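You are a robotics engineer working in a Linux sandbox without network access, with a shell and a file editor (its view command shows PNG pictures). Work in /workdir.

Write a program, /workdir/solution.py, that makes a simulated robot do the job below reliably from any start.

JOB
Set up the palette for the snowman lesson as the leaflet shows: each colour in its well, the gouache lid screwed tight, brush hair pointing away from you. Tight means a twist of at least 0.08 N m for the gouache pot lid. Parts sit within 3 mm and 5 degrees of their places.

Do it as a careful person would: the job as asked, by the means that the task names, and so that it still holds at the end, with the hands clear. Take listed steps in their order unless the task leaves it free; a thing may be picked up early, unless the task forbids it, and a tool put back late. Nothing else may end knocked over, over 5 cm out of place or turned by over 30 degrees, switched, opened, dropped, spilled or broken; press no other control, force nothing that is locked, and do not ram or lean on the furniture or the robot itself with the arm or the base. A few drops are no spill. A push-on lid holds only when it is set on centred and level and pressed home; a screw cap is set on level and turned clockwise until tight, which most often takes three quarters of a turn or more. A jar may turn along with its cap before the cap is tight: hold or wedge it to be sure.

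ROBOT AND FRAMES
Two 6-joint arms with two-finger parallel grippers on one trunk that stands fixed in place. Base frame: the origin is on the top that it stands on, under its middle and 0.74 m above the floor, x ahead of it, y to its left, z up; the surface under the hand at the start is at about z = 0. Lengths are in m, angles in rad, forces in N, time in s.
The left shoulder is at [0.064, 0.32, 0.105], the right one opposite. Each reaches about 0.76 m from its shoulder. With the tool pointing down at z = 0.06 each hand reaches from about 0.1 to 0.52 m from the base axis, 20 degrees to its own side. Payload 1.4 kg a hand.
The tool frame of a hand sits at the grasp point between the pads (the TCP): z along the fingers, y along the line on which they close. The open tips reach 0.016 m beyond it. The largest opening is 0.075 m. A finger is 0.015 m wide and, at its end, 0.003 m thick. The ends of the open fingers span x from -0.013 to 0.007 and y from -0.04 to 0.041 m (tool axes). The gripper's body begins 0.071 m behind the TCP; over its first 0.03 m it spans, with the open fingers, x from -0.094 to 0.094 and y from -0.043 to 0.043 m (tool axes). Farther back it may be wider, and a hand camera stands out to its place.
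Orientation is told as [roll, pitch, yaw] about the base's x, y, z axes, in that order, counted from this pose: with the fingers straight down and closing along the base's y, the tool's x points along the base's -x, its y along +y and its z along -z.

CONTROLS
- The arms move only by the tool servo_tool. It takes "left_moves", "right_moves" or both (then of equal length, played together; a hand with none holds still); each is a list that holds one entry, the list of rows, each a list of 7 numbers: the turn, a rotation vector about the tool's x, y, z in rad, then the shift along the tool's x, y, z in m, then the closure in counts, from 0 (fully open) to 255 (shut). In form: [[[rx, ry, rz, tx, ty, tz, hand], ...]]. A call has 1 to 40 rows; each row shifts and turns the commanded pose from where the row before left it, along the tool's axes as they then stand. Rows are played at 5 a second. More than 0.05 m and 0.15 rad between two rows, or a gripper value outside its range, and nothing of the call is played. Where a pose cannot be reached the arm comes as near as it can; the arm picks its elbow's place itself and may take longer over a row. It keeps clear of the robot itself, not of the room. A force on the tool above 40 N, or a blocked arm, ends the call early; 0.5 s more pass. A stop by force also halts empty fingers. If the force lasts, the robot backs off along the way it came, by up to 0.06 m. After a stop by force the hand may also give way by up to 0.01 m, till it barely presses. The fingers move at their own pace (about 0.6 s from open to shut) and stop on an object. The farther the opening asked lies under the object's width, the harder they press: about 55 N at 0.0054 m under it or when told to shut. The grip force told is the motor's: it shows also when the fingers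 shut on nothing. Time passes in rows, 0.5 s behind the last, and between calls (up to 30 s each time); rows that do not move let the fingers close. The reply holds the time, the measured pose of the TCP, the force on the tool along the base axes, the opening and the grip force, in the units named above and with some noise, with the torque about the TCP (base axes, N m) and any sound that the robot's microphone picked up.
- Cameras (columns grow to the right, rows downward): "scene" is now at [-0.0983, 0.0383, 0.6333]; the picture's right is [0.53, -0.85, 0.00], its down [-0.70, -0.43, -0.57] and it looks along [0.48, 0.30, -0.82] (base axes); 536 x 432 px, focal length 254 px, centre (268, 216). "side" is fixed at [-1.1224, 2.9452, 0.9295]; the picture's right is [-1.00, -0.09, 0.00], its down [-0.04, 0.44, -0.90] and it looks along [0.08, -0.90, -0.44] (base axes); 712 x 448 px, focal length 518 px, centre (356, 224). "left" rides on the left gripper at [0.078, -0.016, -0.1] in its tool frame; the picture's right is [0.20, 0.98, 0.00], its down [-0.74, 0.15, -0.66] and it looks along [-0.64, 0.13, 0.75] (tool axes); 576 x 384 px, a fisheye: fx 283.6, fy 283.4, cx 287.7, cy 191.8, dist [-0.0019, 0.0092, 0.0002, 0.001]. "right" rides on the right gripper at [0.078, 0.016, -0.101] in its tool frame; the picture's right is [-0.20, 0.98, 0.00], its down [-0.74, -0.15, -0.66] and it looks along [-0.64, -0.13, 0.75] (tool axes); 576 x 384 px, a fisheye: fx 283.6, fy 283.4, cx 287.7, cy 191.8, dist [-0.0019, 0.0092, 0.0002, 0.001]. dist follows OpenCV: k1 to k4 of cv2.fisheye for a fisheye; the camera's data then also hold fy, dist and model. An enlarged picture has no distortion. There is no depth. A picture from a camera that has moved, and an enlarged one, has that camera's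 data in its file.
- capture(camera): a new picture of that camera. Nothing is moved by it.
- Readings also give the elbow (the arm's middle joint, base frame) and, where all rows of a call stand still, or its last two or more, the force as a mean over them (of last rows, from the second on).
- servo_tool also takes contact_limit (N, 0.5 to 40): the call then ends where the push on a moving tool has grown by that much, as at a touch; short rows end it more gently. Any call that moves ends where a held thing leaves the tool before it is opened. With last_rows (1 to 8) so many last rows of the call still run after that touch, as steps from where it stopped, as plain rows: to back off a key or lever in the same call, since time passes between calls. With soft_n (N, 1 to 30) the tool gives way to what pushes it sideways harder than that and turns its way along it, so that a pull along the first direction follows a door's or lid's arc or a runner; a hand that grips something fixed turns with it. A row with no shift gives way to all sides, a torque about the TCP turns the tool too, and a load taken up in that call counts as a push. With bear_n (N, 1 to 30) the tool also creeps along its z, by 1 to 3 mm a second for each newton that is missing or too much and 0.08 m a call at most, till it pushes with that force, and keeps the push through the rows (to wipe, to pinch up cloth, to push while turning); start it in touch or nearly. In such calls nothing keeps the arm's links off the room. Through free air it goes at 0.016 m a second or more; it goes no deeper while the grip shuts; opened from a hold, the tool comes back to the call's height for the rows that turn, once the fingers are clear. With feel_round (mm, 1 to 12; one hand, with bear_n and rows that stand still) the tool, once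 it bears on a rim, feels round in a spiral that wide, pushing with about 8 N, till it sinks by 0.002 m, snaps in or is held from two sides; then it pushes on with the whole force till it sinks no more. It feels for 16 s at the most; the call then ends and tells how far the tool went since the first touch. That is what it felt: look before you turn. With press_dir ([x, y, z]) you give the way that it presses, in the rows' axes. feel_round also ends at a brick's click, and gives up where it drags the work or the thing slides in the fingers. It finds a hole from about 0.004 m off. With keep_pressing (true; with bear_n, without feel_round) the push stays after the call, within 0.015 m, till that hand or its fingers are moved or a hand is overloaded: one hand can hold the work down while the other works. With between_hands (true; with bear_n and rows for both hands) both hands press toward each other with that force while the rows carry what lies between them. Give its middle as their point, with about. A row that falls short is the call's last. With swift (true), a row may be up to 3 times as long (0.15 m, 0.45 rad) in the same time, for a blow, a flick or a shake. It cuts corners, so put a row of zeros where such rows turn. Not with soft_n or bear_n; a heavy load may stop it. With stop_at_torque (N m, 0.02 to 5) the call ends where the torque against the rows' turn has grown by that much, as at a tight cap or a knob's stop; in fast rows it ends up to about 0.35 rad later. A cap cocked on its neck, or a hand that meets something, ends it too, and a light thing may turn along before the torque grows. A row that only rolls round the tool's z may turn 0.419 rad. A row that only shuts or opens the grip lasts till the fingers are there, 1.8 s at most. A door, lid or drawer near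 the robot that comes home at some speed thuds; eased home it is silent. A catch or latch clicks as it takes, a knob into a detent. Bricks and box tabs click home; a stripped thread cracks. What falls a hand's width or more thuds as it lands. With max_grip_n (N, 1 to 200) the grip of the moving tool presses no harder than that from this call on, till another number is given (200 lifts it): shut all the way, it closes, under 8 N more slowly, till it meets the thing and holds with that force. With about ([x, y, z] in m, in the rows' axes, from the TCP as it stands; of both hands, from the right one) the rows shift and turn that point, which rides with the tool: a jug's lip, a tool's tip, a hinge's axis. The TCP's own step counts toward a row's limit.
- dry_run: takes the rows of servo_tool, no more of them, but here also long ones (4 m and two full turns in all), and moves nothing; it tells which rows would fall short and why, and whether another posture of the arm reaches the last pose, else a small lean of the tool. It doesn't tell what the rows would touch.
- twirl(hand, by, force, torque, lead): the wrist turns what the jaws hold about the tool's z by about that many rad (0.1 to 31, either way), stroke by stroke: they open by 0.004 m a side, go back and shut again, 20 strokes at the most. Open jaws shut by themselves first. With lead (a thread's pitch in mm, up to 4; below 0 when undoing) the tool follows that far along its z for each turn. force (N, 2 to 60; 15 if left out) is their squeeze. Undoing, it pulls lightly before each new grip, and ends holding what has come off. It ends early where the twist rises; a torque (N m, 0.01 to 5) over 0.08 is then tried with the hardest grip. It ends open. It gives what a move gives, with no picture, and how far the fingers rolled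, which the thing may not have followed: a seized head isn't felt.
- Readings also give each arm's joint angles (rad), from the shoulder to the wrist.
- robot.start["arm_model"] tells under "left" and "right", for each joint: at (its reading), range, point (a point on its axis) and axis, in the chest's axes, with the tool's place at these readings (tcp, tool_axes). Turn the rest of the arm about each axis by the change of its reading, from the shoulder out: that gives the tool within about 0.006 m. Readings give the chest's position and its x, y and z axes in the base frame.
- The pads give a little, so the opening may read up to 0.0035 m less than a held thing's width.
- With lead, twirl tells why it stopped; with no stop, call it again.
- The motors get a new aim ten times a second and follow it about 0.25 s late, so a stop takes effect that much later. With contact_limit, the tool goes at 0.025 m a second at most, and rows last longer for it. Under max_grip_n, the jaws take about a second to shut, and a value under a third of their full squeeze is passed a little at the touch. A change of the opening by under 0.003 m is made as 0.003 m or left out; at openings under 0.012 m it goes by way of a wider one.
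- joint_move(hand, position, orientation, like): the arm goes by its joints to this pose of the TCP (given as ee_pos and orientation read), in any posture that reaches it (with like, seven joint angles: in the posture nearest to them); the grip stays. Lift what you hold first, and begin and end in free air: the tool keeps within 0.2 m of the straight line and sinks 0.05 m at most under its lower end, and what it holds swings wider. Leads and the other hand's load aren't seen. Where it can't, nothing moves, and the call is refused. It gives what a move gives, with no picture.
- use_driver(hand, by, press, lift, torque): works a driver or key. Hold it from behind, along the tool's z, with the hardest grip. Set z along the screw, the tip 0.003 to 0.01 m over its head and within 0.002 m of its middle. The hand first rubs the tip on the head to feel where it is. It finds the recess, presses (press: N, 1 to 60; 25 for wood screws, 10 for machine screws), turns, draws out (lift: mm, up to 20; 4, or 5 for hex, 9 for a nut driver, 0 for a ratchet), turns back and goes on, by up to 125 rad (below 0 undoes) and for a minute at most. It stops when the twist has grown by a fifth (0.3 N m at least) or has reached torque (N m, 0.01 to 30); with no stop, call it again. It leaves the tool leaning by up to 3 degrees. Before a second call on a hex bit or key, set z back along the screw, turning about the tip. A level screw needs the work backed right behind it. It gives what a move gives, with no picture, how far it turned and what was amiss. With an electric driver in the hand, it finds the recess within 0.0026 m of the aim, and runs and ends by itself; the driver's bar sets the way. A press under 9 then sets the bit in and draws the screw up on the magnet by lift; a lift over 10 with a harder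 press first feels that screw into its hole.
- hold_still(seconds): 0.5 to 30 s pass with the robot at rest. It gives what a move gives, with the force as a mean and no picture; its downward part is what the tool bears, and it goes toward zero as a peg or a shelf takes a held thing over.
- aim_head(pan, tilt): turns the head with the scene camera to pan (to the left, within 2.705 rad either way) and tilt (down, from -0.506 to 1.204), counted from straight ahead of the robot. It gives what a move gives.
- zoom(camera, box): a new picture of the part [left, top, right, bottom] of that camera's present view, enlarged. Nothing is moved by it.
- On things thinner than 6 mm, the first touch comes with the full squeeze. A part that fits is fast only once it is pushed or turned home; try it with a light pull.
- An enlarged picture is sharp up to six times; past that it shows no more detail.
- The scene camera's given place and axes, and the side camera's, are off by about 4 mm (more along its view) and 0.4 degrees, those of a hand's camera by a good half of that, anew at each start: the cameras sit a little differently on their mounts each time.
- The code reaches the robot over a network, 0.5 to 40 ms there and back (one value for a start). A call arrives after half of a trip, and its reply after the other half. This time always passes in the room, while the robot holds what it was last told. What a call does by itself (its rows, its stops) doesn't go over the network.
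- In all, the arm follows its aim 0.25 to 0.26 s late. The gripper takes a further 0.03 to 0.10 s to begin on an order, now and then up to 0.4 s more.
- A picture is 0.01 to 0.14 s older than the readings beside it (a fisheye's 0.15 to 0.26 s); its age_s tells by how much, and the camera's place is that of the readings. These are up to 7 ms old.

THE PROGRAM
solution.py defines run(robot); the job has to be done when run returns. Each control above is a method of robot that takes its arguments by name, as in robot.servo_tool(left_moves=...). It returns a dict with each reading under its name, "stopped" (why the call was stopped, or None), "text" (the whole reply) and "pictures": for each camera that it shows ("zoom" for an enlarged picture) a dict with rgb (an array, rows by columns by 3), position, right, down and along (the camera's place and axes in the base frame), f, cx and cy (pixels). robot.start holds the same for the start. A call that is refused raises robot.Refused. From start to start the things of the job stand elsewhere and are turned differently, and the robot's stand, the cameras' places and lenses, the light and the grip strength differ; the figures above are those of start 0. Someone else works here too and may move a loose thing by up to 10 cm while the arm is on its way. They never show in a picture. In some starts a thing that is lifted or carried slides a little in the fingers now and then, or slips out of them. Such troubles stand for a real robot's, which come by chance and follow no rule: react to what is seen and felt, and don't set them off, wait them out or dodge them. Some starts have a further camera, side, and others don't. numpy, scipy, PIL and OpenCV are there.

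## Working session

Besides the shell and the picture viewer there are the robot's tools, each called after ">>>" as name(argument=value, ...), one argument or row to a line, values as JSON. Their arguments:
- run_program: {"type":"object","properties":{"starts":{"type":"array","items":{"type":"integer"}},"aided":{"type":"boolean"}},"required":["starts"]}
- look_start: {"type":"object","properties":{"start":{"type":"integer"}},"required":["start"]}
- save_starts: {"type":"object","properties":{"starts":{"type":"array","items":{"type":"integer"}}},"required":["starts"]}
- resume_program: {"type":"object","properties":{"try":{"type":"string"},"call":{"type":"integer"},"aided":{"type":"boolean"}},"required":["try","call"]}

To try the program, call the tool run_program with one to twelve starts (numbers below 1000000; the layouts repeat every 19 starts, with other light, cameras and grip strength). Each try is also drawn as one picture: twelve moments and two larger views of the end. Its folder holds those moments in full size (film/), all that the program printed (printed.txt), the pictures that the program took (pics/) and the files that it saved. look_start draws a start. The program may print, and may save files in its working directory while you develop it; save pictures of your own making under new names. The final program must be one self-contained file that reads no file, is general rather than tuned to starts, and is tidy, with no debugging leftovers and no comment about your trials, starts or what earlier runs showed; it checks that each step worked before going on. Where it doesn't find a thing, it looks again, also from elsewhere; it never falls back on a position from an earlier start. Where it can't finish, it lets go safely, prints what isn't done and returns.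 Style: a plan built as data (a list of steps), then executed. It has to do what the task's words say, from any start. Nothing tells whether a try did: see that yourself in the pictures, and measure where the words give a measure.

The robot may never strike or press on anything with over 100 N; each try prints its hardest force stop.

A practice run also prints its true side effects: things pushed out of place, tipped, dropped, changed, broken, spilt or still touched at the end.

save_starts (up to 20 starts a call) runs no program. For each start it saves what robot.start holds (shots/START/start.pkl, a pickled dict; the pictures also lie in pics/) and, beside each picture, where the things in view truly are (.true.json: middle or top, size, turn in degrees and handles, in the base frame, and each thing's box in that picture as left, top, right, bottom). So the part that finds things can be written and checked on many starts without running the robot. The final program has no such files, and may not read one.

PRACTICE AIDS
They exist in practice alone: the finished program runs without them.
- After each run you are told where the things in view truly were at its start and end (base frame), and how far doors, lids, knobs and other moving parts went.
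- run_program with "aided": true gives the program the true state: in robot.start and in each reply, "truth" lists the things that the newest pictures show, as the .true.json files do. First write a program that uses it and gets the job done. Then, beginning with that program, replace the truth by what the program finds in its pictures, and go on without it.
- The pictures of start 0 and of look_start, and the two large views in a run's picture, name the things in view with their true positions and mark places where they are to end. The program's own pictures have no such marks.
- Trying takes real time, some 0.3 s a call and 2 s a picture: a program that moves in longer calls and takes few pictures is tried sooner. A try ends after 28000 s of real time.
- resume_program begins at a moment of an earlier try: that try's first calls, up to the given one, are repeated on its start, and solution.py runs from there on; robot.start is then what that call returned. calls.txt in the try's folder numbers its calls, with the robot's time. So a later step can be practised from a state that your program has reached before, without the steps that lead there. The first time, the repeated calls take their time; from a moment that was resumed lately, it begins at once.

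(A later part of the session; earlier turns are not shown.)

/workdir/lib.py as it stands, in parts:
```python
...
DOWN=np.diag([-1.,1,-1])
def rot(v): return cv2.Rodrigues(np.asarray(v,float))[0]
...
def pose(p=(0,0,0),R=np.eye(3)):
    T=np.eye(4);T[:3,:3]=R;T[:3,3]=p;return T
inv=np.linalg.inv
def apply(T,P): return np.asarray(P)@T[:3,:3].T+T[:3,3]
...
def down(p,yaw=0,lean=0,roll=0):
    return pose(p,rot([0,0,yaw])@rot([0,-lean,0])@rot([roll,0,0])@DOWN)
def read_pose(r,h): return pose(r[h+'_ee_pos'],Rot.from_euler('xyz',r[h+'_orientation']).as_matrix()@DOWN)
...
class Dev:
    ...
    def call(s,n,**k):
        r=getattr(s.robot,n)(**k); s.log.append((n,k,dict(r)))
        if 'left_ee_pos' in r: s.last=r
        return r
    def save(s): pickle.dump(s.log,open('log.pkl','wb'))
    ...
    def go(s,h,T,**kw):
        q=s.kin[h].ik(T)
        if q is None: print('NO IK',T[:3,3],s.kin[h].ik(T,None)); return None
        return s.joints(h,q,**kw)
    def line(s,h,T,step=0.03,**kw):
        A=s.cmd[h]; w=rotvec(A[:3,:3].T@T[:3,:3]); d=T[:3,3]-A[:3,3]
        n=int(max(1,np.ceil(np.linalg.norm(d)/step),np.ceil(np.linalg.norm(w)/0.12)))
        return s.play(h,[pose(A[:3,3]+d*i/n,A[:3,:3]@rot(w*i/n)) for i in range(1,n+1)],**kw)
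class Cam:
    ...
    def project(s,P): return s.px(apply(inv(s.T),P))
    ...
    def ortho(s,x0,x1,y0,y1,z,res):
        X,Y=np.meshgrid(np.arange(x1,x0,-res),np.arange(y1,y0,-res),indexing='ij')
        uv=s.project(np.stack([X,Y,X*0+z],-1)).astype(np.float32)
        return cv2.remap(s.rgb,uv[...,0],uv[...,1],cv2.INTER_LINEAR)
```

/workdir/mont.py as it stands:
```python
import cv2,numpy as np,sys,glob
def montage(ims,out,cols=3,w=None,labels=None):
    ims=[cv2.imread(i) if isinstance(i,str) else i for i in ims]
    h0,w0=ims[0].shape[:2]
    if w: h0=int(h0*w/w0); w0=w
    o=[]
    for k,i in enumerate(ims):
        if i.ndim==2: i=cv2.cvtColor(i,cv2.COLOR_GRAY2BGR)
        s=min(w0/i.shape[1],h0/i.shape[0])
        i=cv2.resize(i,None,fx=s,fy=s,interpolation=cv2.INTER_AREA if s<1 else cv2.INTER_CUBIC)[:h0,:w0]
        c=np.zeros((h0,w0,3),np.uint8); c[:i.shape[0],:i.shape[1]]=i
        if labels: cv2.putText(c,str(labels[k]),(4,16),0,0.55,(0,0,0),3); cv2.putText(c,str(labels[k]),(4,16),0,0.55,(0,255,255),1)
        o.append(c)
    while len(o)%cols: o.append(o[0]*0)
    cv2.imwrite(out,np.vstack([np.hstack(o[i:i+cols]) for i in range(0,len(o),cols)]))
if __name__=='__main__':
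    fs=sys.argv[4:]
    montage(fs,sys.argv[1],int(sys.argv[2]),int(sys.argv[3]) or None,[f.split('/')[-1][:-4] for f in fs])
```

View /workdir/v/a.png

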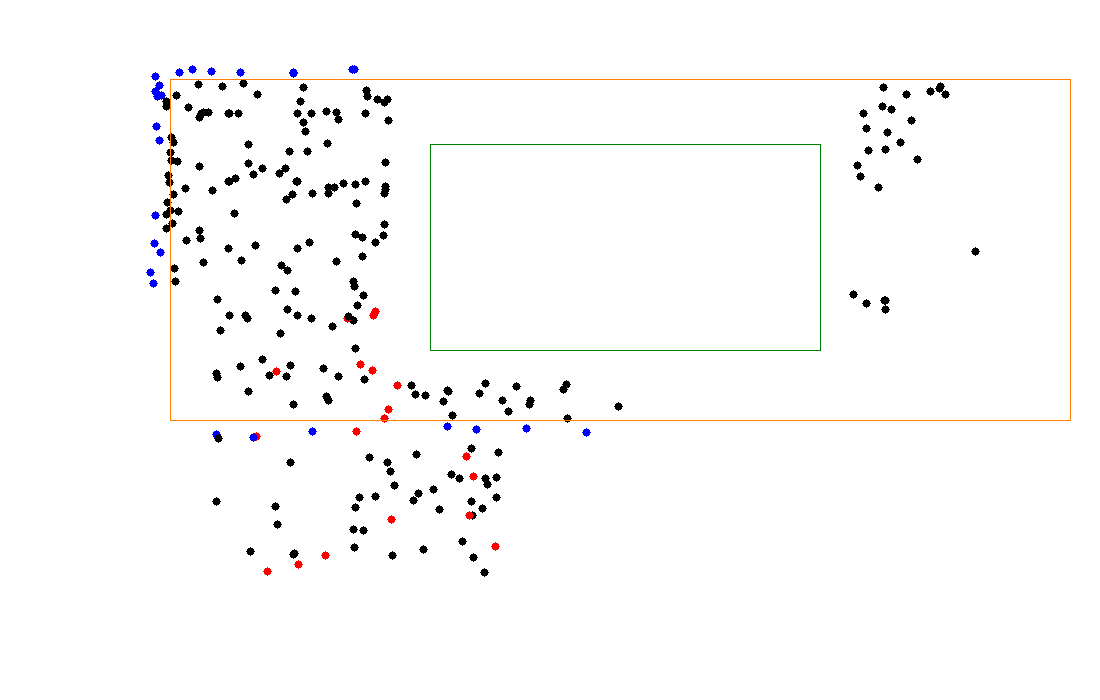

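>>> run_program(
  starts=[0,13],
  aided=true,
)

```text
start 0: the program ran to its end; ended at 6 s after 10 calls; force stops 0; side effects: none; picture: runs/004_start0/film.png
truly, at the start (base frame, m): ochre paint pan middle [0.406, 0.588, 0.02], turned 161.0 degrees; orange paint pan middle [0.199, 0.37, 0.02], turned -99.0 degrees; lemon paint pan middle [0.487, 0.697, 0.02], turned 43.0 degrees; leaf green paint pan middle [0.279, 0.547, 0.02], turned -1.0 degrees; turquoise paint pan middle [0.478, 0.597, 0.02], turned 114.0 degrees; cobalt paint pan middle [0.343, 0.538, 0.02], turned 130.0 degrees; violet paint pan middle [0.044, 0.508, 0.011], turned 30.0 degrees; grey paint pan middle [0.331, 0.726, 0.02], turned 119.0 degrees; sienna paint pan middle [0.234, 0.66, 0.02], turned -24.0 degrees; red paint pan middle [0.414, 0.515, 0.02], turned 81.0 degrees; rose paint pan middle [0.099, 0.429, 0.011], turned 43.0 degrees; black paint pan middle [0.412, 0.715, 0.02], turned 166.0 degrees; mixing dish middle [0.3, 0.015, 0.02], turned 0.0 degrees; steel dipper middle [0.505, -0.045, 0.032], turned -94.0 degrees; square gouache pot middle [0.143, 0.434, 0.026], turned -79.0 degrees; teal wash brush middle [0.349, -0.075, 0.029], turned 0.0 degrees
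truly, at the end (base frame, m): ochre paint pan middle [0.406, 0.588, 0.02], turned 161.0 degrees; orange paint pan middle [0.199, 0.37, 0.02], turned -99.0 degrees; lemon paint pan middle [0.487, 0.697, 0.02], turned 43.0 degrees; leaf green paint pan middle [0.279, 0.547, 0.02], turned -1.0 degrees; turquoise paint pan middle [0.478, 0.597, 0.02], turned 114.0 degrees; cobalt paint pan middle [0.343, 0.538, 0.02], turned 130.0 degrees; violet paint pan middle [0.044, 0.508, 0.011], turned 30.0 degrees; grey paint pan middle [0.331, 0.726, 0.02], turned 119.0 degrees; sienna paint pan middle [0.234, 0.66, 0.02], turned -24.0 degrees; red paint pan middle [0.414, 0.515, 0.02], turned 81.0 degrees; rose paint pan middle [0.099, 0.429, 0.011], turned 43.0 degrees; black paint pan middle [0.412, 0.715, 0.02], turned 166.0 degrees; mixing dish middle [0.3, 0.015, 0.02], turned 0.0 degrees; steel dipper middle [0.505, -0.045, 0.032], turned -94.0 degrees; square gouache pot middle [0.143, 0.434, 0.026], turned -79.0 degrees; teal wash brush middle [0.349, -0.075, 0.029], turned 0.0 degrees
[np.float64(173.31384934686977), np.float64(55.730269889497464), np.float64(303.6557019178841), np.float64(143.83569264903878)] 4.12 times; it has an f, cx and cy of its own
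[np.float64(101.31779490823752), np.float64(91.9816163187036), np.float64(237.08973928721252), np.float64(193.54342143984368)] 3.94 times; it has an f, cx and cy of its own
[np.float64(149.4726748325122), np.float64(123.54401406542654), np.float64(296.12862337719685), np.float64(245.8206016384013)] 3.54 times; it has an f, cx and cy of its own
[np.float64(230.85718362134241), np.float64(105.67881352904523), np.float64(390.91565569997084), np.float64(225.48556120646109)] 3.35 times; it has an f, cx and cy of its own
[np.float64(330.92181651618114), np.float64(150.03980087714643), np.float64(483.22811785631177), np.float64(299.0166166175681)] 2.90 times; it has an f, cx and cy of its own
[np.float64(341.7647456109735), np.float64(97.13240067755042), np.float64(408.1940175784868), np.float64(137.1157555905093)] 8.00 times; it has an f, cx and cy of its own

start 13: the program ran to its end; ended at 12 s after 12 calls; force stops 0; side effects: none; picture: runs/004_start13/film.png
truly, at the start (base frame, m): ochre paint pan middle [0.419, 0.003, 0.02], turned -90.0 degrees; orange paint pan middle [0.363, -0.063, 0.02], turned -92.0 degrees; lemon paint pan middle [0.486, 0.071, 0.02], turned -87.0 degrees; leaf green paint pan middle [0.309, 0.004, 0.02], turned -124.0 degrees; turquoise paint pan middle [0.504, 0.123, 0.02], turned -98.0 degrees; cobalt paint pan middle [0.126, -0.152, 0.011], turned -131.0 degrees; violet paint pan middle [0.225, 0.03, 0.02], turned -160.0 degrees; grey paint pan middle [0.498, -0.001, 0.02], turned 85.0 degrees; sienna paint pan middle [0.301, 0.082, 0.02], turned 70.0 degrees; red paint pan middle [0.437, -0.086, 0.02], turned -2.0 degrees; rose paint pan middle [0.042, -0.174, 0.011], turned -63.0 degrees; black paint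 pan middle [0.41, 0.087, 0.02], turned 3.0 degrees; mixing dish middle [0.3, -0.585, 0.02], turned 0.0 degrees; steel dipper middle [0.44, -0.618, 0.032], turned 85.0 degrees; square gouache pot middle [0.215, -0.098, 0.032], turned -74.0 degrees; teal wash brush middle [0.349, -0.675, 0.029], turned 0.0 degrees
truly, at the end (base frame, m): ochre paint pan middle [0.419, 0.003, 0.02], turned -90.0 degrees; orange paint pan middle [0.363, -0.063, 0.02], turned -92.0 degrees; lemon paint pan middle [0.486, 0.071, 0.02], turned -87.0 degrees; leaf green paint pan middle [0.309, 0.004, 0.02], turned -124.0 degrees; turquoise paint pan middle [0.504, 0.123, 0.02], turned -98.0 degrees; cobalt paint pan middle [0.126, -0.152, 0.011], turned -131.0 degrees; violet paint pan middle [0.225, 0.03, 0.02], turned -160.0 degrees; grey paint pan middle [0.498, -0.001, 0.02], turned 85.0 degrees; sienna paint pan middle [0.301, 0.082, 0.02], turned 70.0 degrees; red paint pan middle [0.437, -0.086, 0.02], turned -2.0 degrees; rose paint pan middle [0.042, -0.174, 0.011], turned -63.0 degrees; black paint pan middle [0.41, 0.087, 0.02], turned 3.0 degrees; mixing dish middle [0.3, -0.585, 0.02], turned 0.0 degrees; steel dipper middle [0.44, -0.618, 0.032], turned 85.0 degrees; square gouache pot middle [0.215, -0.098, 0.032], turned -74.0 degrees; teal wash brush middle [0.349, -0.675, 0.029], turned 0.0 degrees
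[np.float64(104.28307979160257), np.float64(145.2924222901728), np.float64(230.35683670797386), np.float64(254.7028126499831)] 3.96 times; it has an f, cx and cy of its own
[np.float64(129.06715071861808), np.float64(202.14652525008003), np.float64(263.1132790340912), np.float64(348.40863466907877)] 2.96 times; it has an f, cx and cy of its own
[np.float64(200.0861020105707), np.float64(170.5601400894106), np.float64(326.4479281540964), np.float64(290.4315436224555)] 3.60 times; it has an f, cx and cy of its own
[np.float64(196.84657642947232), np.float64(121.88455783387589), np.float64(323.6860682601623), np.float64(210.4453327614087)] 4.22 times; it has an f, cx and cy of its own
[np.float64(271.51153026099826), np.float64(92.78665368169607), np.float64(374.05666142180877), np.float64(165.14785585692624)] 5.20 times; it has an f, cx and cy of its own
[np.float64(219.98223144565162), np.float64(98.17350025900467), np.float64(268.3735385627319), np.float64(123.95062061467902)] 10.94 times; it has an f, cx and cy of its own
```

```bash
cd /workdir; ls runs; python3 mont.py v/b.png 4 450 $(ls runs/004*/pics/0*_{scene,zoom}.png runs/005*/pics/0*_{scene,zoom}.png)
```

```text
002_start0
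003_start0
004_start0
004_start13ls: cannot access 'runs/005*/pics/0*_scene.png': No such file or directory
ls: cannot access 'runs/005*/pics/0*_zoom.png': No such file or directory
```

View /workdir/v/b.png

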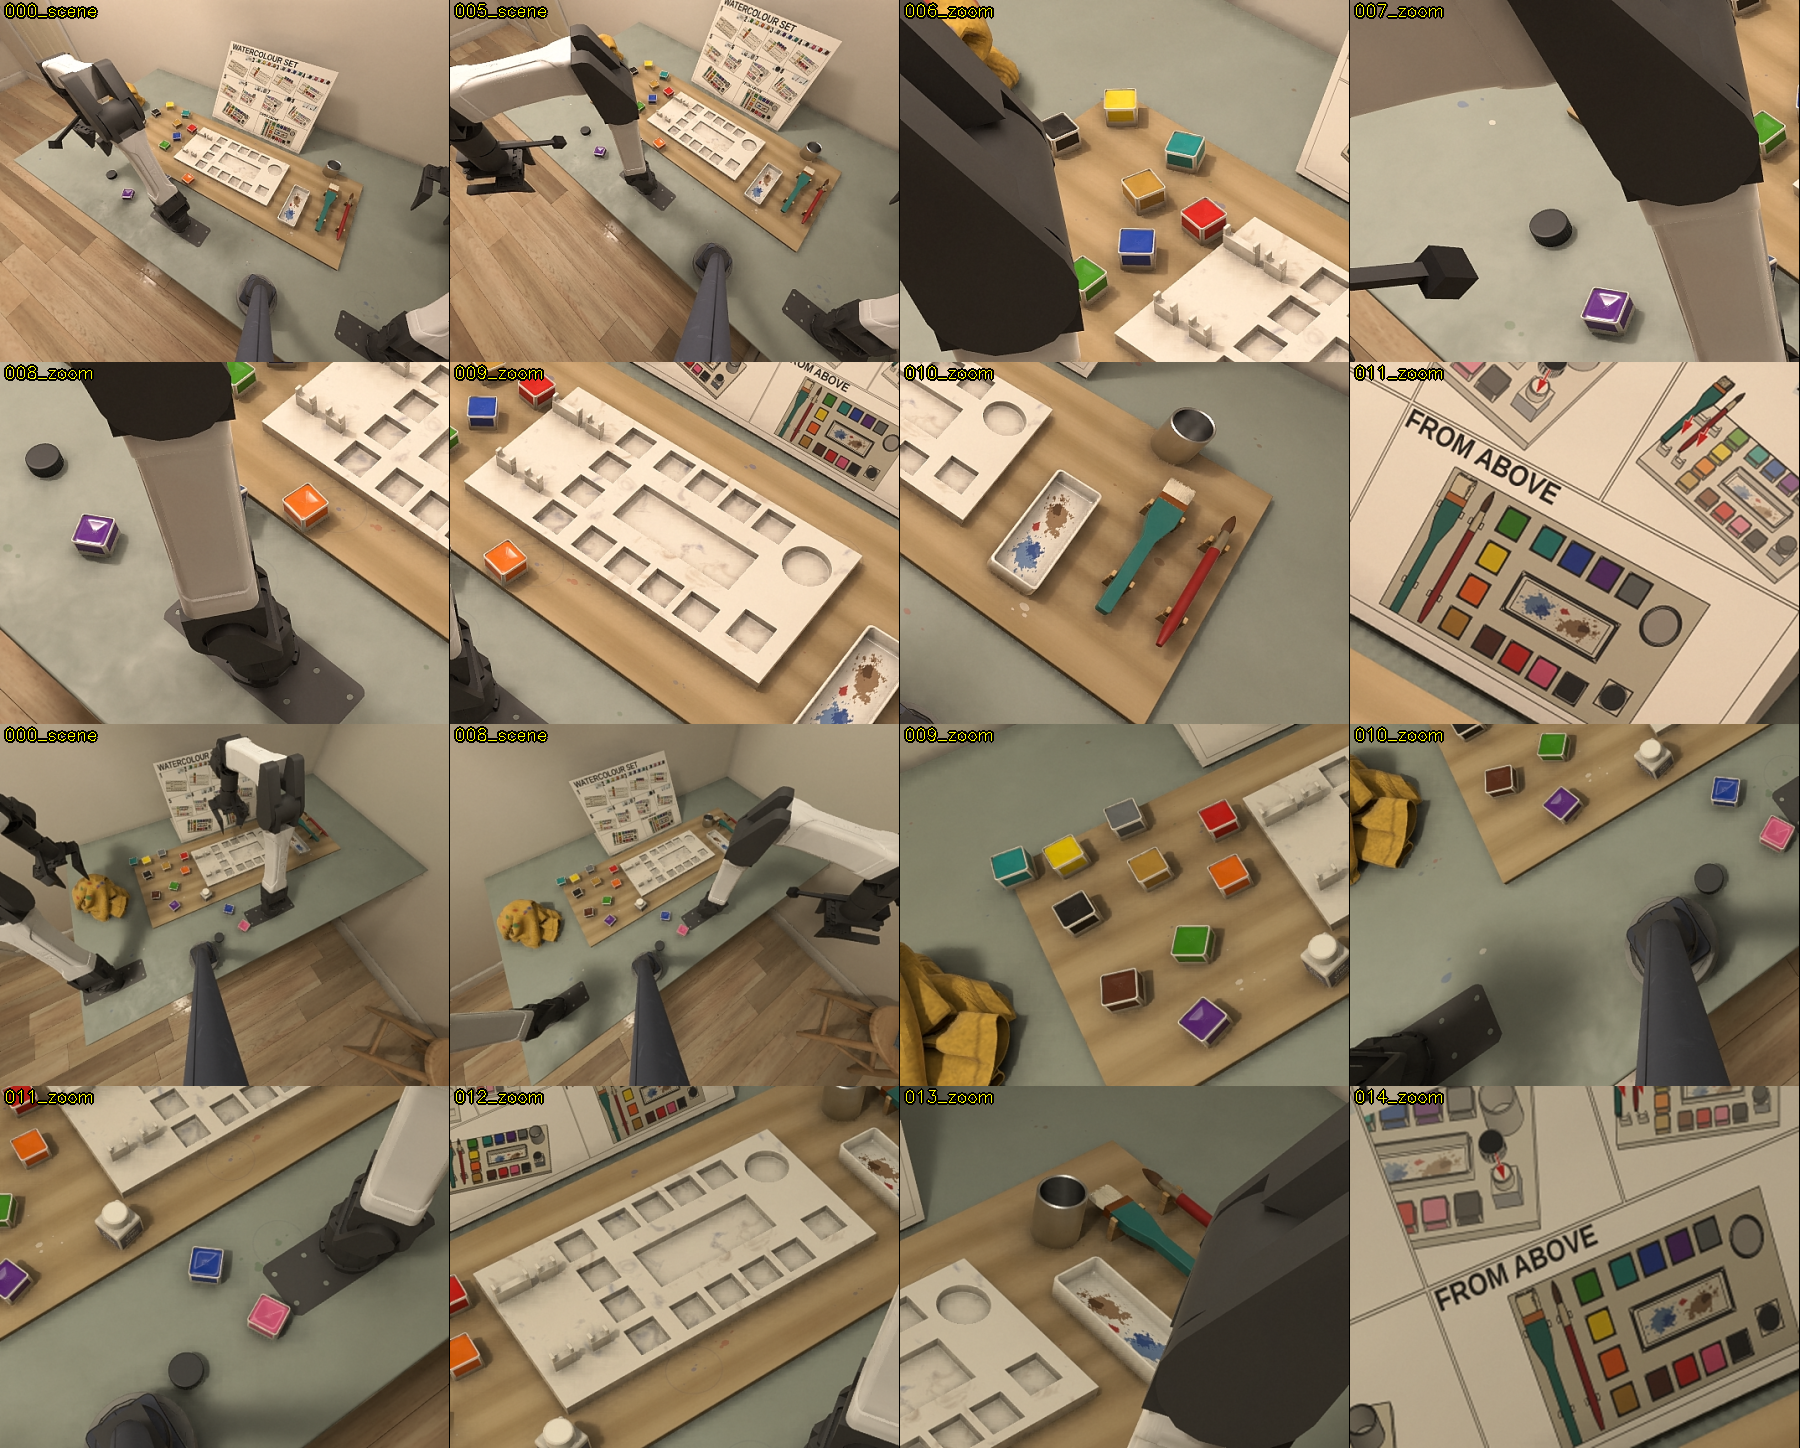

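```bash
cd /workdir; cat >> lib.py <<'E'
def zoom_at(d,camera,c,r,cam=None):
    if cam is None:
        cam=Cam(d.robot.start['pictures'][camera])
        if camera=='scene': cam=d.scene
        else: cam.T=read_pose(d.last,camera)@inv(read_pose(d.robot.start,camera))@cam.T
    u,v=cam.project(c); h=r/np.linalg.norm(np.array(c)-cam.T[:3,3])*cam.f[0]; H,W=cam.rgb.shape[:2]
    box=[int(max(0,u-h*W/H)),int(max(0,v-h)),int(min(W,u+h*W/H)),int(min(H,v+h))]
    try: return d.call('zoom',camera=camera,box=box)
    except Exception as e: print('zoom refused',box,e)
def aim(d,c):
    v=np.array(c)-[-0.09,0,0.63]
    d.call('aim_head',pan=float(np.arctan2(v[1],v[0])),tilt=float(min(1.2,np.arctan2(-v[2],np.hypot(v[0],v[1])))))
    d.scene=Cam(d.call('capture',camera='scene')['pictures']['scene'])
E
cat > solution.py <<'E'
import sys; sys.path.insert(0,'/workdir')
from lib import *
def run(robot):
    d=Dev(robot)
    def polar(h,az,r,z,lean=0.3):
        k=d.kin[h]; return down([k.base[0]+r*np.cos(az),k.base[1]+r*np.sin(az),z],az,lean=lean)
    d.go('left',polar('left',0,0.28,0.17)); d.go('left',polar('left',2.5,0.28,0.17)); d.go('left',polar('left',2.5,0.55,0.17,0.9))
    d.go('right',polar('right',0,0.28,0.17)); d.go('right',polar('right',-2.5,0.28,0.17)); d.go('right',polar('right',-2.5,0.55,0.17,0.9))
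    aim(d,[0.33,-0.05,0])
    for c,r in [([0.35,-0.125,0.02],0.17),([0.35,-0.02,0.02],0.1),([0.35,-0.125,0.02],0.1),([0.35,-0.23,0.02],0.1),([0.38,-0.45,0.02],0.13),([0.38,0.2,0.02],0.16),([0.1,0.08,0.02],0.09)]:
        zoom_at(d,'scene',c,r)
    d.go('right',polar('right',-2.5,0.28,0.17)); d.go('right',polar('right',0,0.28,0.17))
    for p,y,c,r in [([0.35,-0.13,0.14],0,[0.35,-0.13,0.02],0.12),([0.33,-0.02,0.1],0,[0.33,0.0,0.02],0.08),([0.42,-0.06,0.08],1.57,[0.42,0.02,0.02],0.05),([0.3,-0.02,0.08],1.57,[0.3,0.02,0.02],0.05),([0.42,-0.2,0.1],1.0,[0.38,-0.2,0.02],0.08),([0.35,-0.25,0.1],-1.57,[0.35,-0.25,0.02],0.08),([0.35,-0.42,0.1],-1.57,[0.35,-0.43,0.02],0.1),([0.43,-0.48,0.1],0,[0.43,-0.5,0.02],0.06),([0.33,-0.5,0.09],0,[0.31,-0.5,0.02],0.06),([0.49,-0.42,0.12],0,[0.508,-0.43,0.03],0.05)]:
        d.go('right',down(p,y),still=2); d.call('capture',camera='right'); zoom_at(d,'right',c,r)
    # gripper shape
    d.go('right',down([0.3,-0.1,0.15],0.7))
    for R in (rot([0,0,1.3])@rot([0,-1.1,0])@DOWN, rot([0,0,1.3])@rot([0,-1.1,0])@DOWN@rot([0,0,1.57]), rot([0,0,1.3])@rot([0,-1.1,0])@DOWN@rot([0,0,-1.57])):
        d.go('right',pose([0.25,0.12,0.25],R),still=2); aim(d,[0.25,0.05,0.28]); zoom_at(d,'scene',apply(d.cmd['right'],[0,0,-0.07]),0.11)
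    d.go('right',polar('right',0,0.28,0.17))
    d.go('left',polar('left',2.5,0.28,0.17)); d.go('left',polar('left',-0.5,0.28,0.17))
    for p,y,c,r in [([0.1,0.1,0.11],-1.0,[0.081,0.109,0.03],0.04),([0.3,0.16,0.075],-0.5,[0.31,0.15,0.02],0.04)]:
        d.go('left',down(p,y),still=2); d.call('capture',camera='left'); zoom_at(d,'left',c,r)
    d.save()
E
```

```text
(no output)
```

>>> run_program(
  starts=[2],
)

```text
start 2: the program ran to its end; ended at 78 s after 68 calls; force stops 0; side effects: none; picture: runs/005_start2/film.png
truly, at the start (base frame, m): ochre paint pan middle [0.426, 0.247, 0.02], turned -107.0 degrees; orange paint pan middle [0.122, 0.015, 0.011], turned 77.0 degrees; lemon paint pan middle [0.493, 0.334, 0.02], turned 50.0 degrees; leaf green paint pan middle [0.266, 0.22, 0.02], turned 83.0 degrees; turquoise paint pan middle [0.509, 0.134, 0.02], turned 141.0 degrees; cobalt paint pan middle [0.273, 0.168, 0.02], turned 87.0 degrees; violet paint pan middle [0.334, 0.219, 0.02], turned -105.0 degrees; grey paint pan middle [0.526, 0.207, 0.019], turned -45.0 degrees; sienna paint pan middle [0.224, 0.162, 0.02], turned -89.0 degrees; red paint pan middle [0.419, 0.135, 0.02], turned -94.0 degrees; rose paint pan middle [0.209, 0.052, 0.02], turned -164.0 degrees; black paint pan middle [0.357, 0.346, 0.017], turned -93.0 degrees; mixing dish middle [0.3, -0.385, 0.02], turned 0.0 degrees; steel dipper middle [0.508, -0.43, 0.032], turned 66.0 degrees; square gouache pot middle [0.081, 0.109, 0.023], turned -48.0 degrees; teal wash brush middle [0.349, -0.475, 0.029], turned 0.0 degrees
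truly, at the end (base frame, m): ochre paint pan middle [0.426, 0.247, 0.02], turned -107.0 degrees; orange paint pan middle [0.122, 0.015, 0.011], turned 77.0 degrees; lemon paint pan middle [0.493, 0.334, 0.02], turned 50.0 degrees; leaf green paint pan middle [0.266, 0.22, 0.02], turned 83.0 degrees; turquoise paint pan middle [0.509, 0.134, 0.02], turned 141.0 degrees; cobalt paint pan middle [0.273, 0.168, 0.02], turned 87.0 degrees; violet paint pan middle [0.334, 0.219, 0.02], turned -105.0 degrees; grey paint pan middle [0.526, 0.207, 0.019], turned -45.0 degrees; sienna paint pan middle [0.224, 0.162, 0.02], turned -89.0 degrees; red paint pan middle [0.419, 0.135, 0.02], turned -94.0 degrees; rose paint pan middle [0.209, 0.052, 0.02], turned -164.0 degrees; black paint pan middle [0.357, 0.346, 0.017], turned -93.0 degrees; mixing dish middle [0.3, -0.385, 0.02], turned 0.0 degrees; steel dipper middle [0.508, -0.43, 0.032], turned 66.0 degrees; square gouache pot middle [0.081, 0.109, 0.023], turned -48.0 degrees; teal wash brush middle [0.349, -0.475, 0.029], turned 0.0 degrees
NO IK [ 0.49 -0.42  0.12] None
```

```bash
cd /workdir; ls runs/005*/pics/*.png | xargs -n1 basename | tr '\n' ' '; python3 mont.py v/b.png 4 470 $(ls runs/005*/pics/0*_zoom.png | tail -15) runs/005*/pics/008_scene.png
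```

```text
000_left.png 000_right.png 000_scene.png 000_side.png 010_scene.png 011_zoom.png 012_zoom.png 013_zoom.png 014_zoom.png 015_zoom.png 016_zoom.png 017_zoom.png 022_right.png 023_zoom.png 025_right.png 026_zoom.png 029_right.png 030_zoom.png 032_right.png 033_zoom.png 035_right.png 036_zoom.png 039_right.png 040_zoom.png 042_right.png 043_zoom.png 046_right.png 047_zoom.png 049_right.png 050_zoom.png 051_right.png 052_zoom.png 057_scene.png 058_zoom.png 061_scene.png 062_zoom.png 066_scene.png 067_zoom.png 074_left.png 075_zoom.png 077_left.png 078_zoom.png [ WARN:0@0.159] global loadsave.cpp:275 findDecoder imread_('runs/005*/pics/008_scene.png'): can't open/read file: check file path/integrity
Traceback (most recent call last):
  File "/workdir/mont.py", line 18, in <module>
    montage(fs,sys.argv[1],int(sys.argv[2]),int(sys.argv[3]) or None,[f.split('/')[-1][:-4] for f in fs])
    ~~~~~~~^^^^^^^^^^^^^^^^^^^^^^^^^^^^^^^^^^^^^^^^^^^^^^^^^^^^^^^^^^^^^^^^^^^^^^^^^^^^^^^^^^^^^^^^^^^^^^
  File "/workdir/mont.py", line 8, in montage
    if i.ndim==2: i=cv2.cvtColor(i,cv2.COLOR_GRAY2BGR)
       ^^^^^^
AttributeError: 'NoneType' object has no attribute 'ndim'
```

View /workdir/v/b.png

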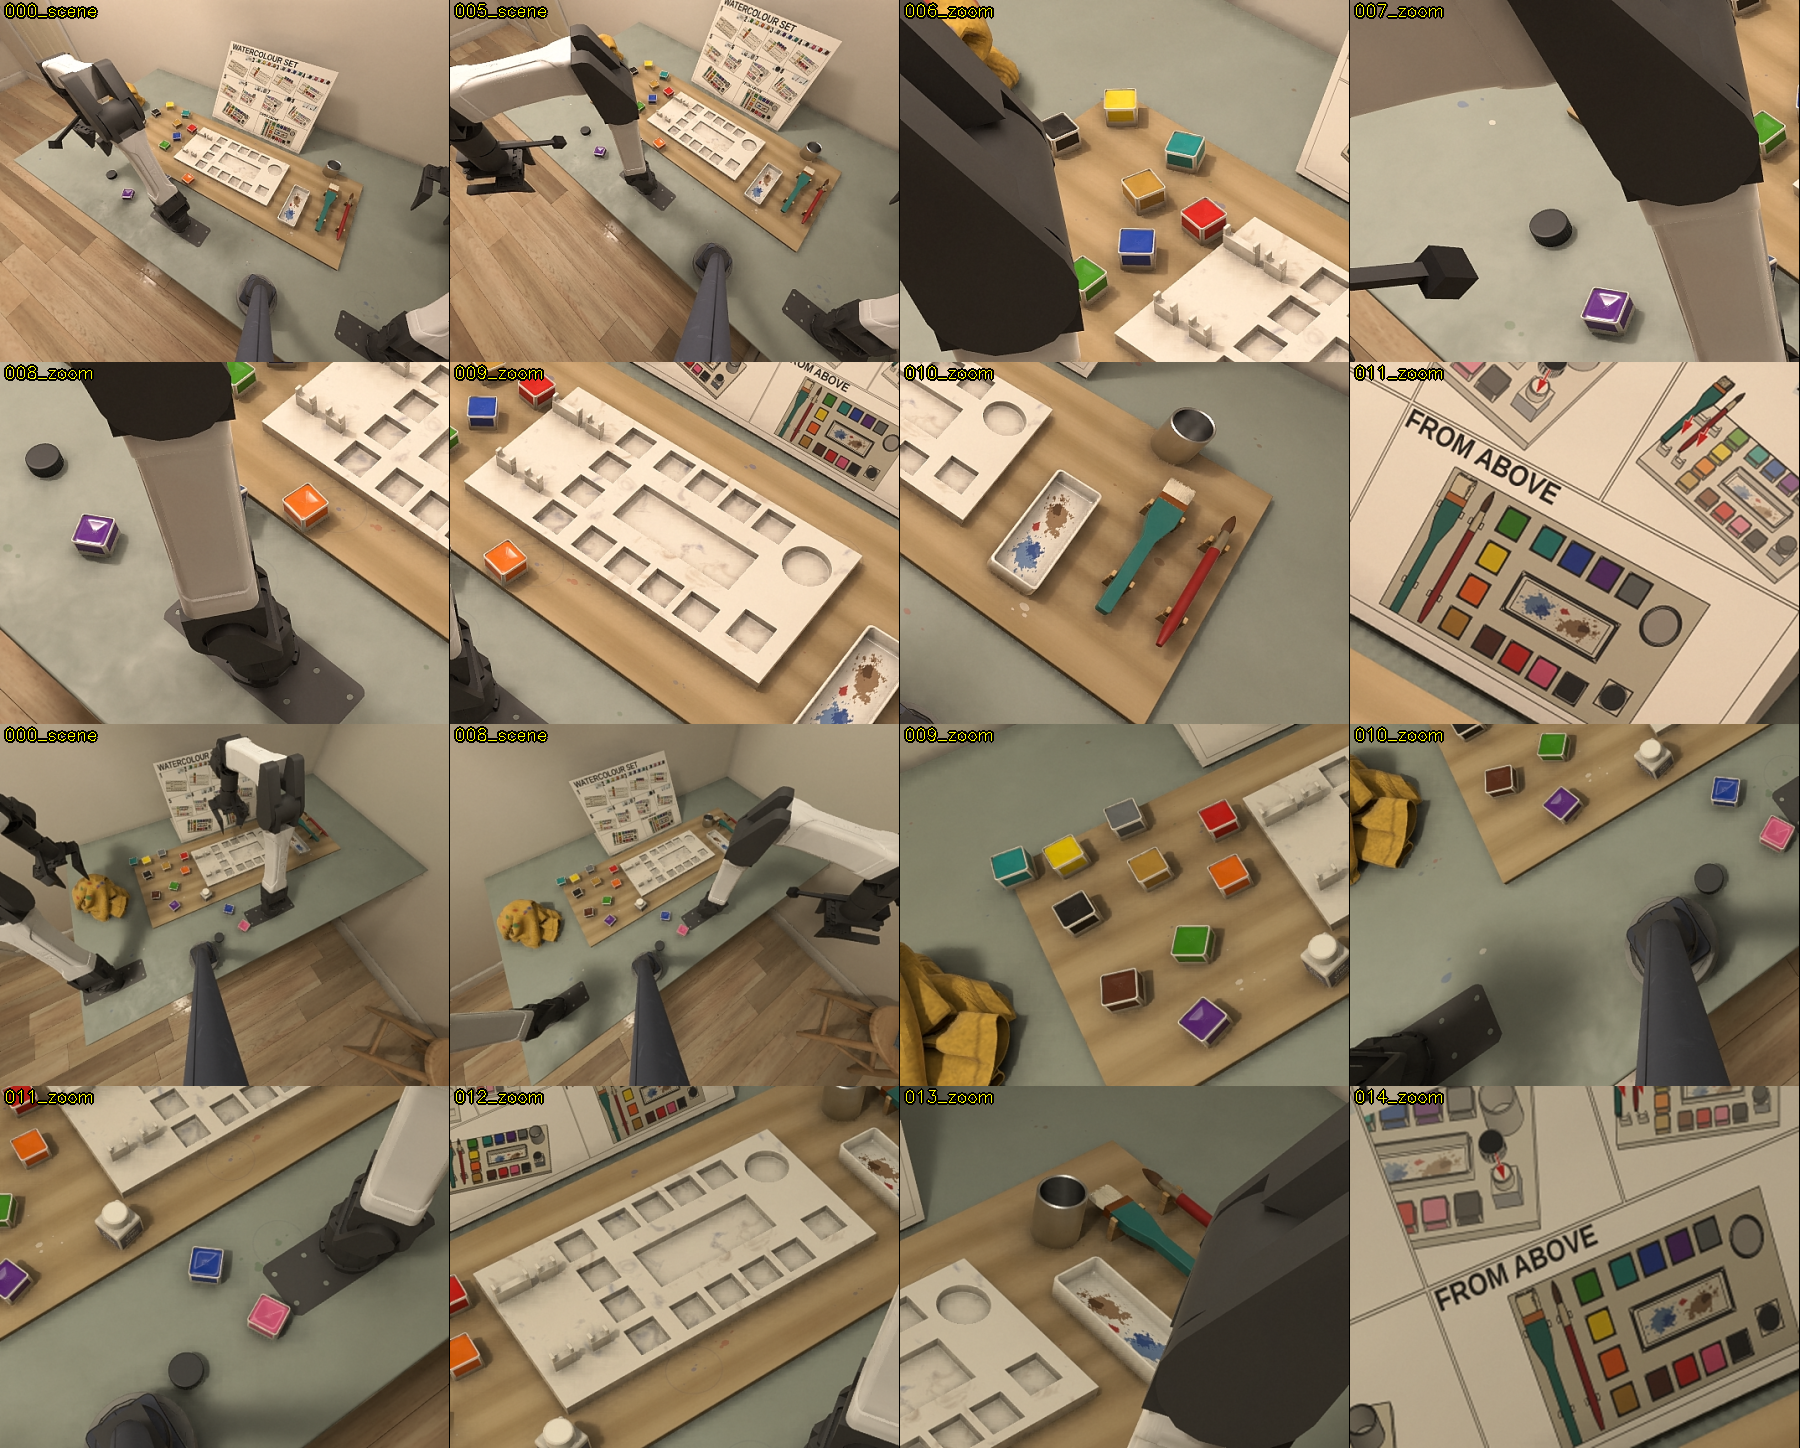

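```bash
cd /workdir; python3 mont.py v/c.png 4 470 $(ls runs/005*/pics/0*_zoom.png | tail -15) runs/005*/pics/010_scene.png && echo ok
```

```text
ok
```

View /workdir/v/c.png

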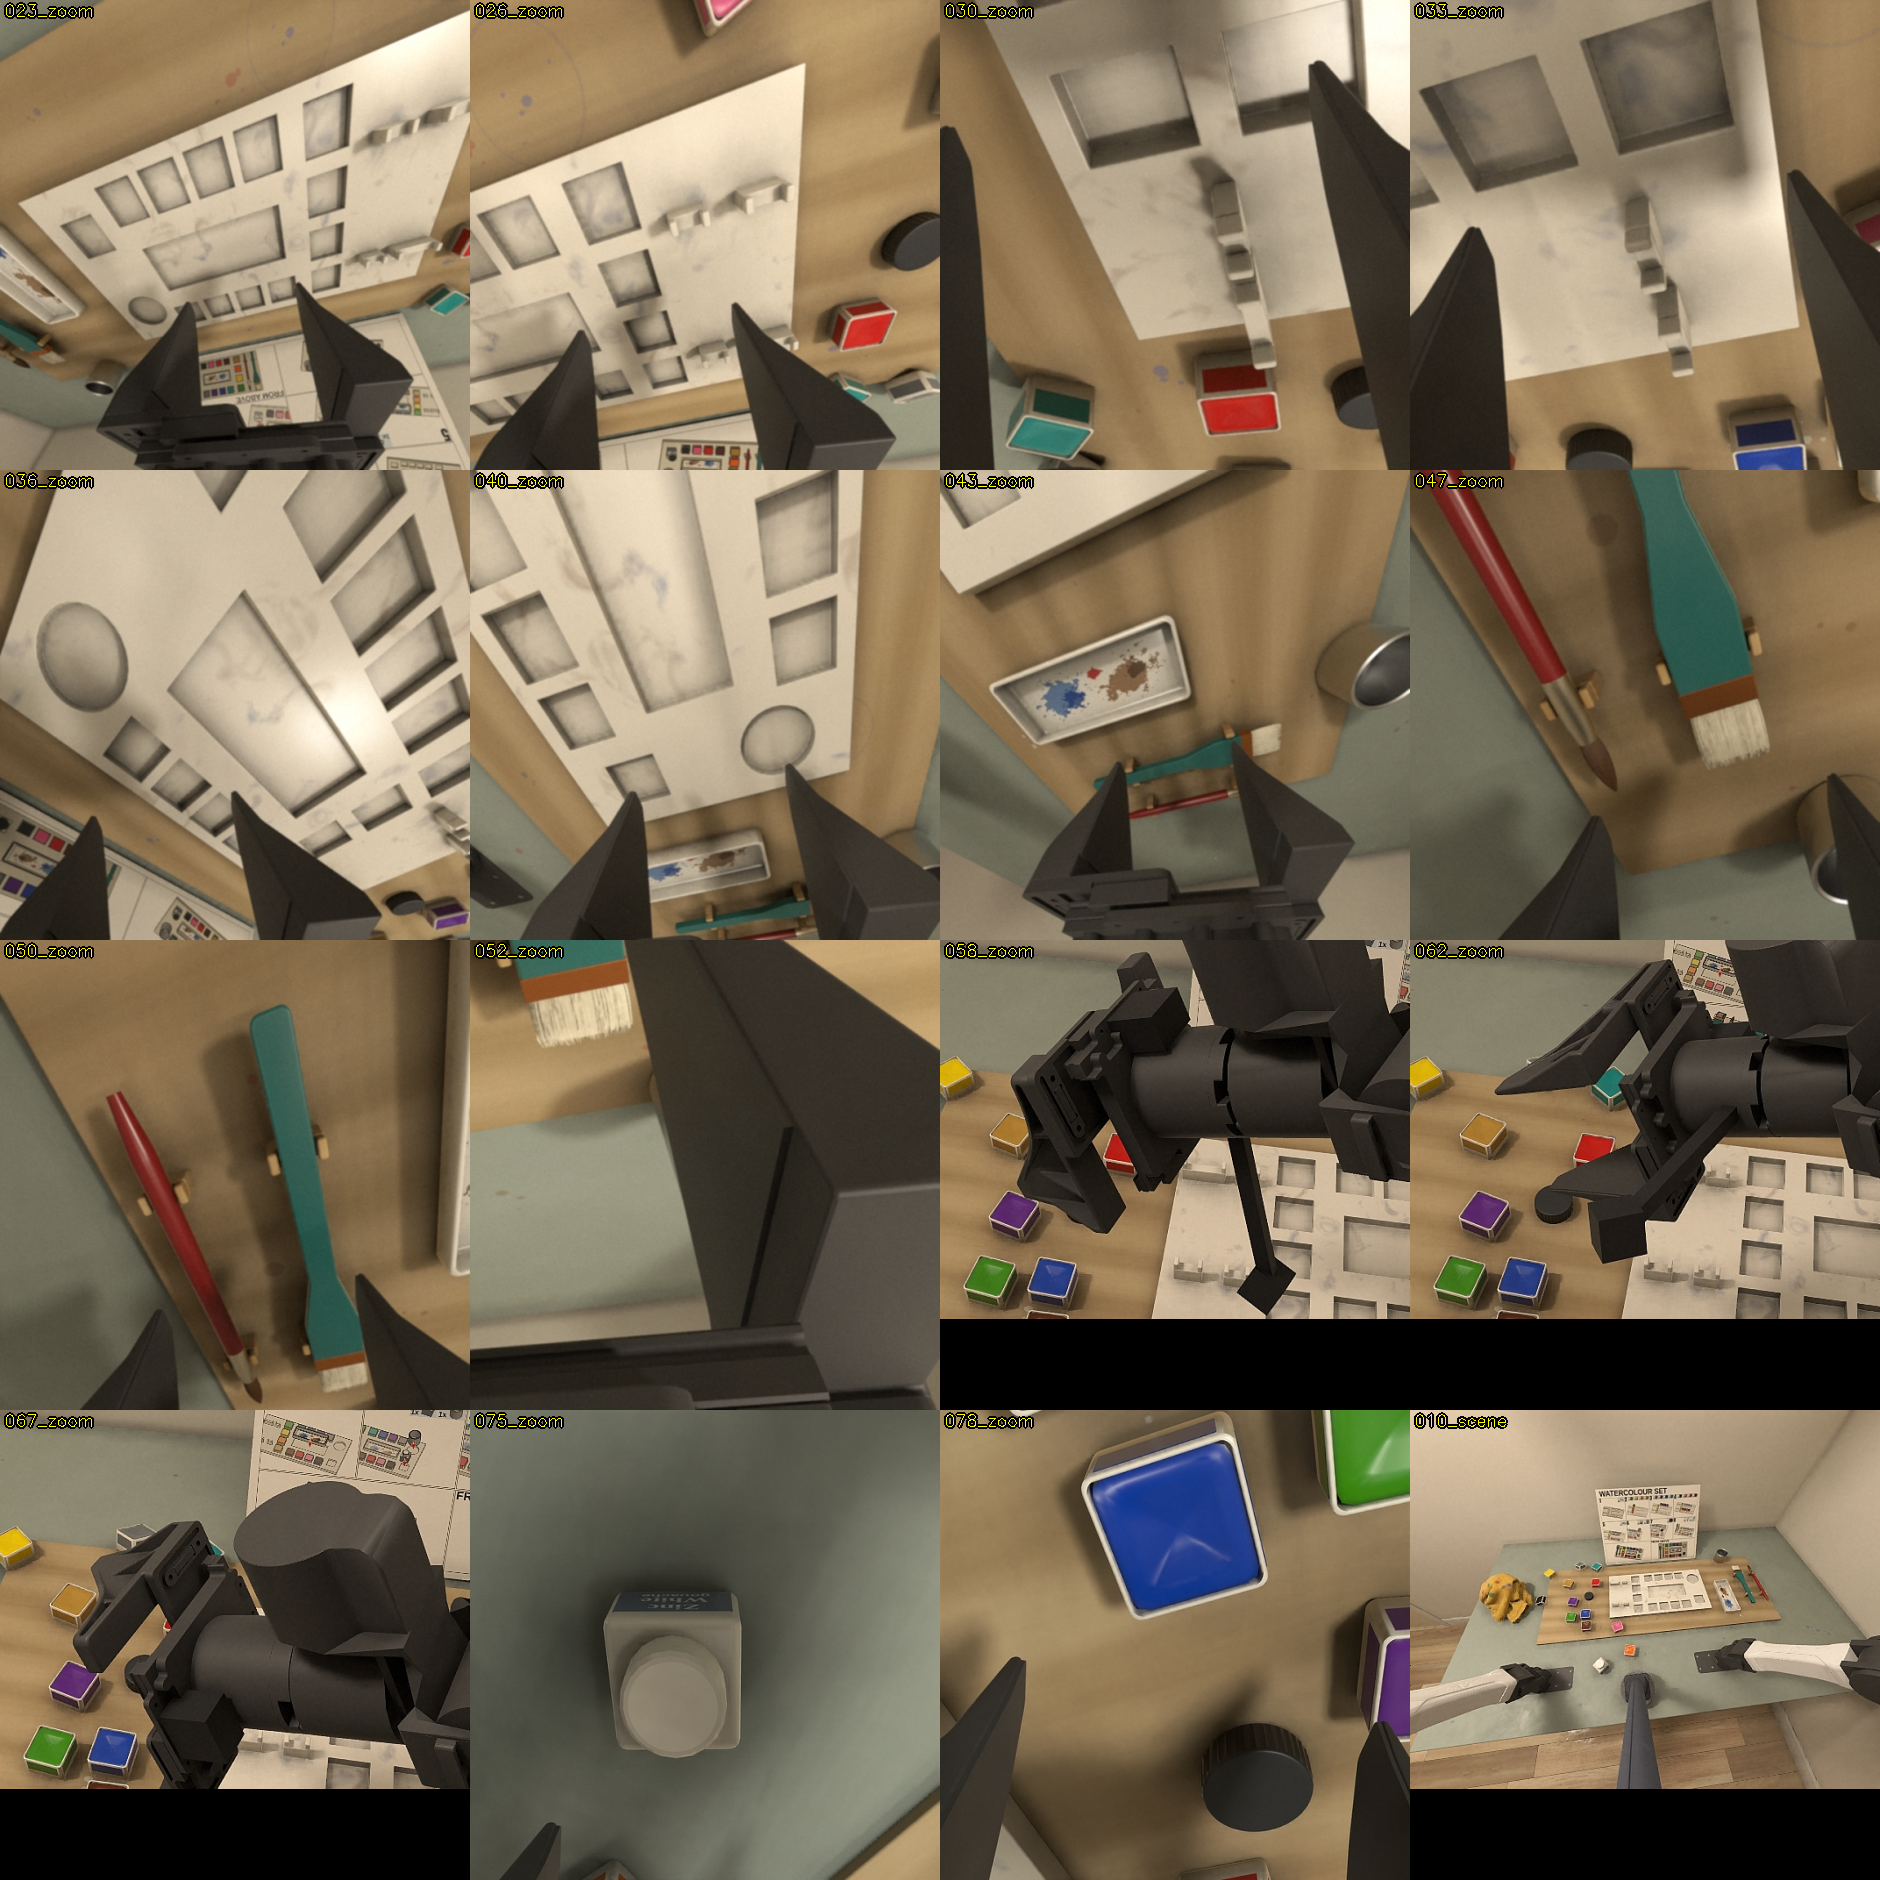

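```bash
cd /workdir
cat >> lib.py <<'E'
def load(run):
    import glob
    return pickle.load(open(glob.glob('/workdir/runs/'+run+'/log.pkl')[0],'rb'))
def pics(log):
    out=[];last=None
    for n,k,r in log:
        if 'left_ee_pos' in r: last=r
        if n in('zoom','capture'):
            c=Cam(list(r['pictures'].values())[0]); c.name=k['camera']; c.kind=n; c.reading=last; out.append(c)
    return out
def grid(o,x0,x1,y0,y1,res,step=0.01,lab=2):
    o=o[:,:,::-1].copy()
    for i,x in enumerate(np.arange(np.ceil(x0/step),x1/step)):
        v=int(round((x1-x*step)/res)); cv2.line(o,(0,v),(10,v),(0,0,255))
        if x%lab==0: cv2.putText(o,'%d'%round(x*step*1e3),(12,v+4),0,0.35,(0,0,160))
        for y in np.arange(np.ceil(y0/step),y1/step):
            u=int(round((y1-y*step)/res))
            if v<o.shape[0] and u<o.shape[1]: o[v,u]=(0,0,255)
            if i==0:
                cv2.line(o,(u,0),(u,10),(0,0,255))
                if y%lab==0: cv2.putText(o,'%d'%round(y*step*1e3),(u-10,22),0,0.35,(0,0,160))
    return o
E
python3 - <<'E'
from lib import *
P=pics(load('005*'))
for i,c in enumerate(P): print(i,c.name,c.kind,c.rgb.shape,c.f.round(),c.c.round(),end=' | ')
a=(0.23,0.48,-0.34,0.09)
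cv2.imwrite('v/a.png',grid(P[1].ortho(*a,0.025,0.00025),*a,0.00025))
E
```

```text
0 scene capture (432, 536, 3) [212. 212.] [268. 216.] | 1 scene zoom (432, 536, 3) [962. 962.] [188. 259.] | 2 scene zoom (432, 536, 3) [1604. 1604.] [359. 265.] | 3 scene zoom (432, 536, 3) [1644. 1644.] [132. 290.] | 4 scene zoom (432, 536, 3) [1693. 1693.] [-104.  312.] | 5 scene zoom (432, 536, 3) [1473. 1473.] [-438.  383.] | 6 scene zoom (432, 536, 3) [1070. 1070.] [642. 254.] | 7 scene zoom (432, 536, 3) [1550. 1550.] [ 550. -278.] | 8 right capture (384, 576, 3) [284. 283.] [288. 192.] | 9 right zoom (576, 576, 3) [240. 240.] [294. 393.] | 10 right capture (384, 576, 3) [284. 283.] [288. 192.] | 11 right zoom (576, 576, 3) [335. 335.] [225. 437.] | 12 right capture (384, 576, 3) [284. 283.] [288. 192.] | 13 right zoom (576, 576, 3) [804. 804.] [223. 235.] | 14 right capture (384, 576, 3) [284. 283.] [288. 192.] | 15 right zoom (576, 576, 3) [698. 698.] [263. 347.] | 16 right capture (384, 576, 3) [284. 283.] [288. 192.] | 17 right zoom (576, 576, 3) [307. 307.] [196. 454.] | 18 right capture (384, 576, 3) [284. 283.] [288. 192.] | 19 right zoom (576, 576, 3) [340. 340.] [290. 427.] | 20 right capture (384, 576, 3) [284. 283.] [288. 192.] | 21 right zoom (576, 576, 3) [251. 251.] [285. 382.] | 22 right capture (384, 576, 3) [284. 283.] [288. 192.] | 23 right zoom (576, 576, 3) [514. 514.] [365. 474.] | 24 right capture (384, 576, 3) [284. 283.] [288. 192.] | 25 right zoom (576, 576, 3) [436. 436.] [311. 496.] | 26 right capture (384, 576, 3) [284. 283.] [288. 192.] | 27 right zoom (576, 576, 3) [928. 928.] [-97.   6.] | 28 scene capture (432, 536, 3) [212. 212.] [268. 216.] | 29 scene zoom (432, 536, 3) [945. 945.] [272. 158.] | 30 scene capture (432, 536, 3) [212. 212.] [268. 216.]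 | 31 scene zoom (432, 536, 3) [945. 945.] [272. 158.] | 32 scene capture (432, 536, 3) [212. 212.] [268. 216.] | 33 scene zoom (432, 536, 3) [945. 945.] [272. 158.] | 34 left capture (384, 576, 3) [284. 283.] [288. 192.] | 35 left zoom (576, 576, 3) [766. 766.] [322. 650.] | 36 left capture (384, 576, 3) [284. 283.] [288. 192.] | 37 left zoom (576, 576, 3) [796. 796.] [324. 452.] | 
```

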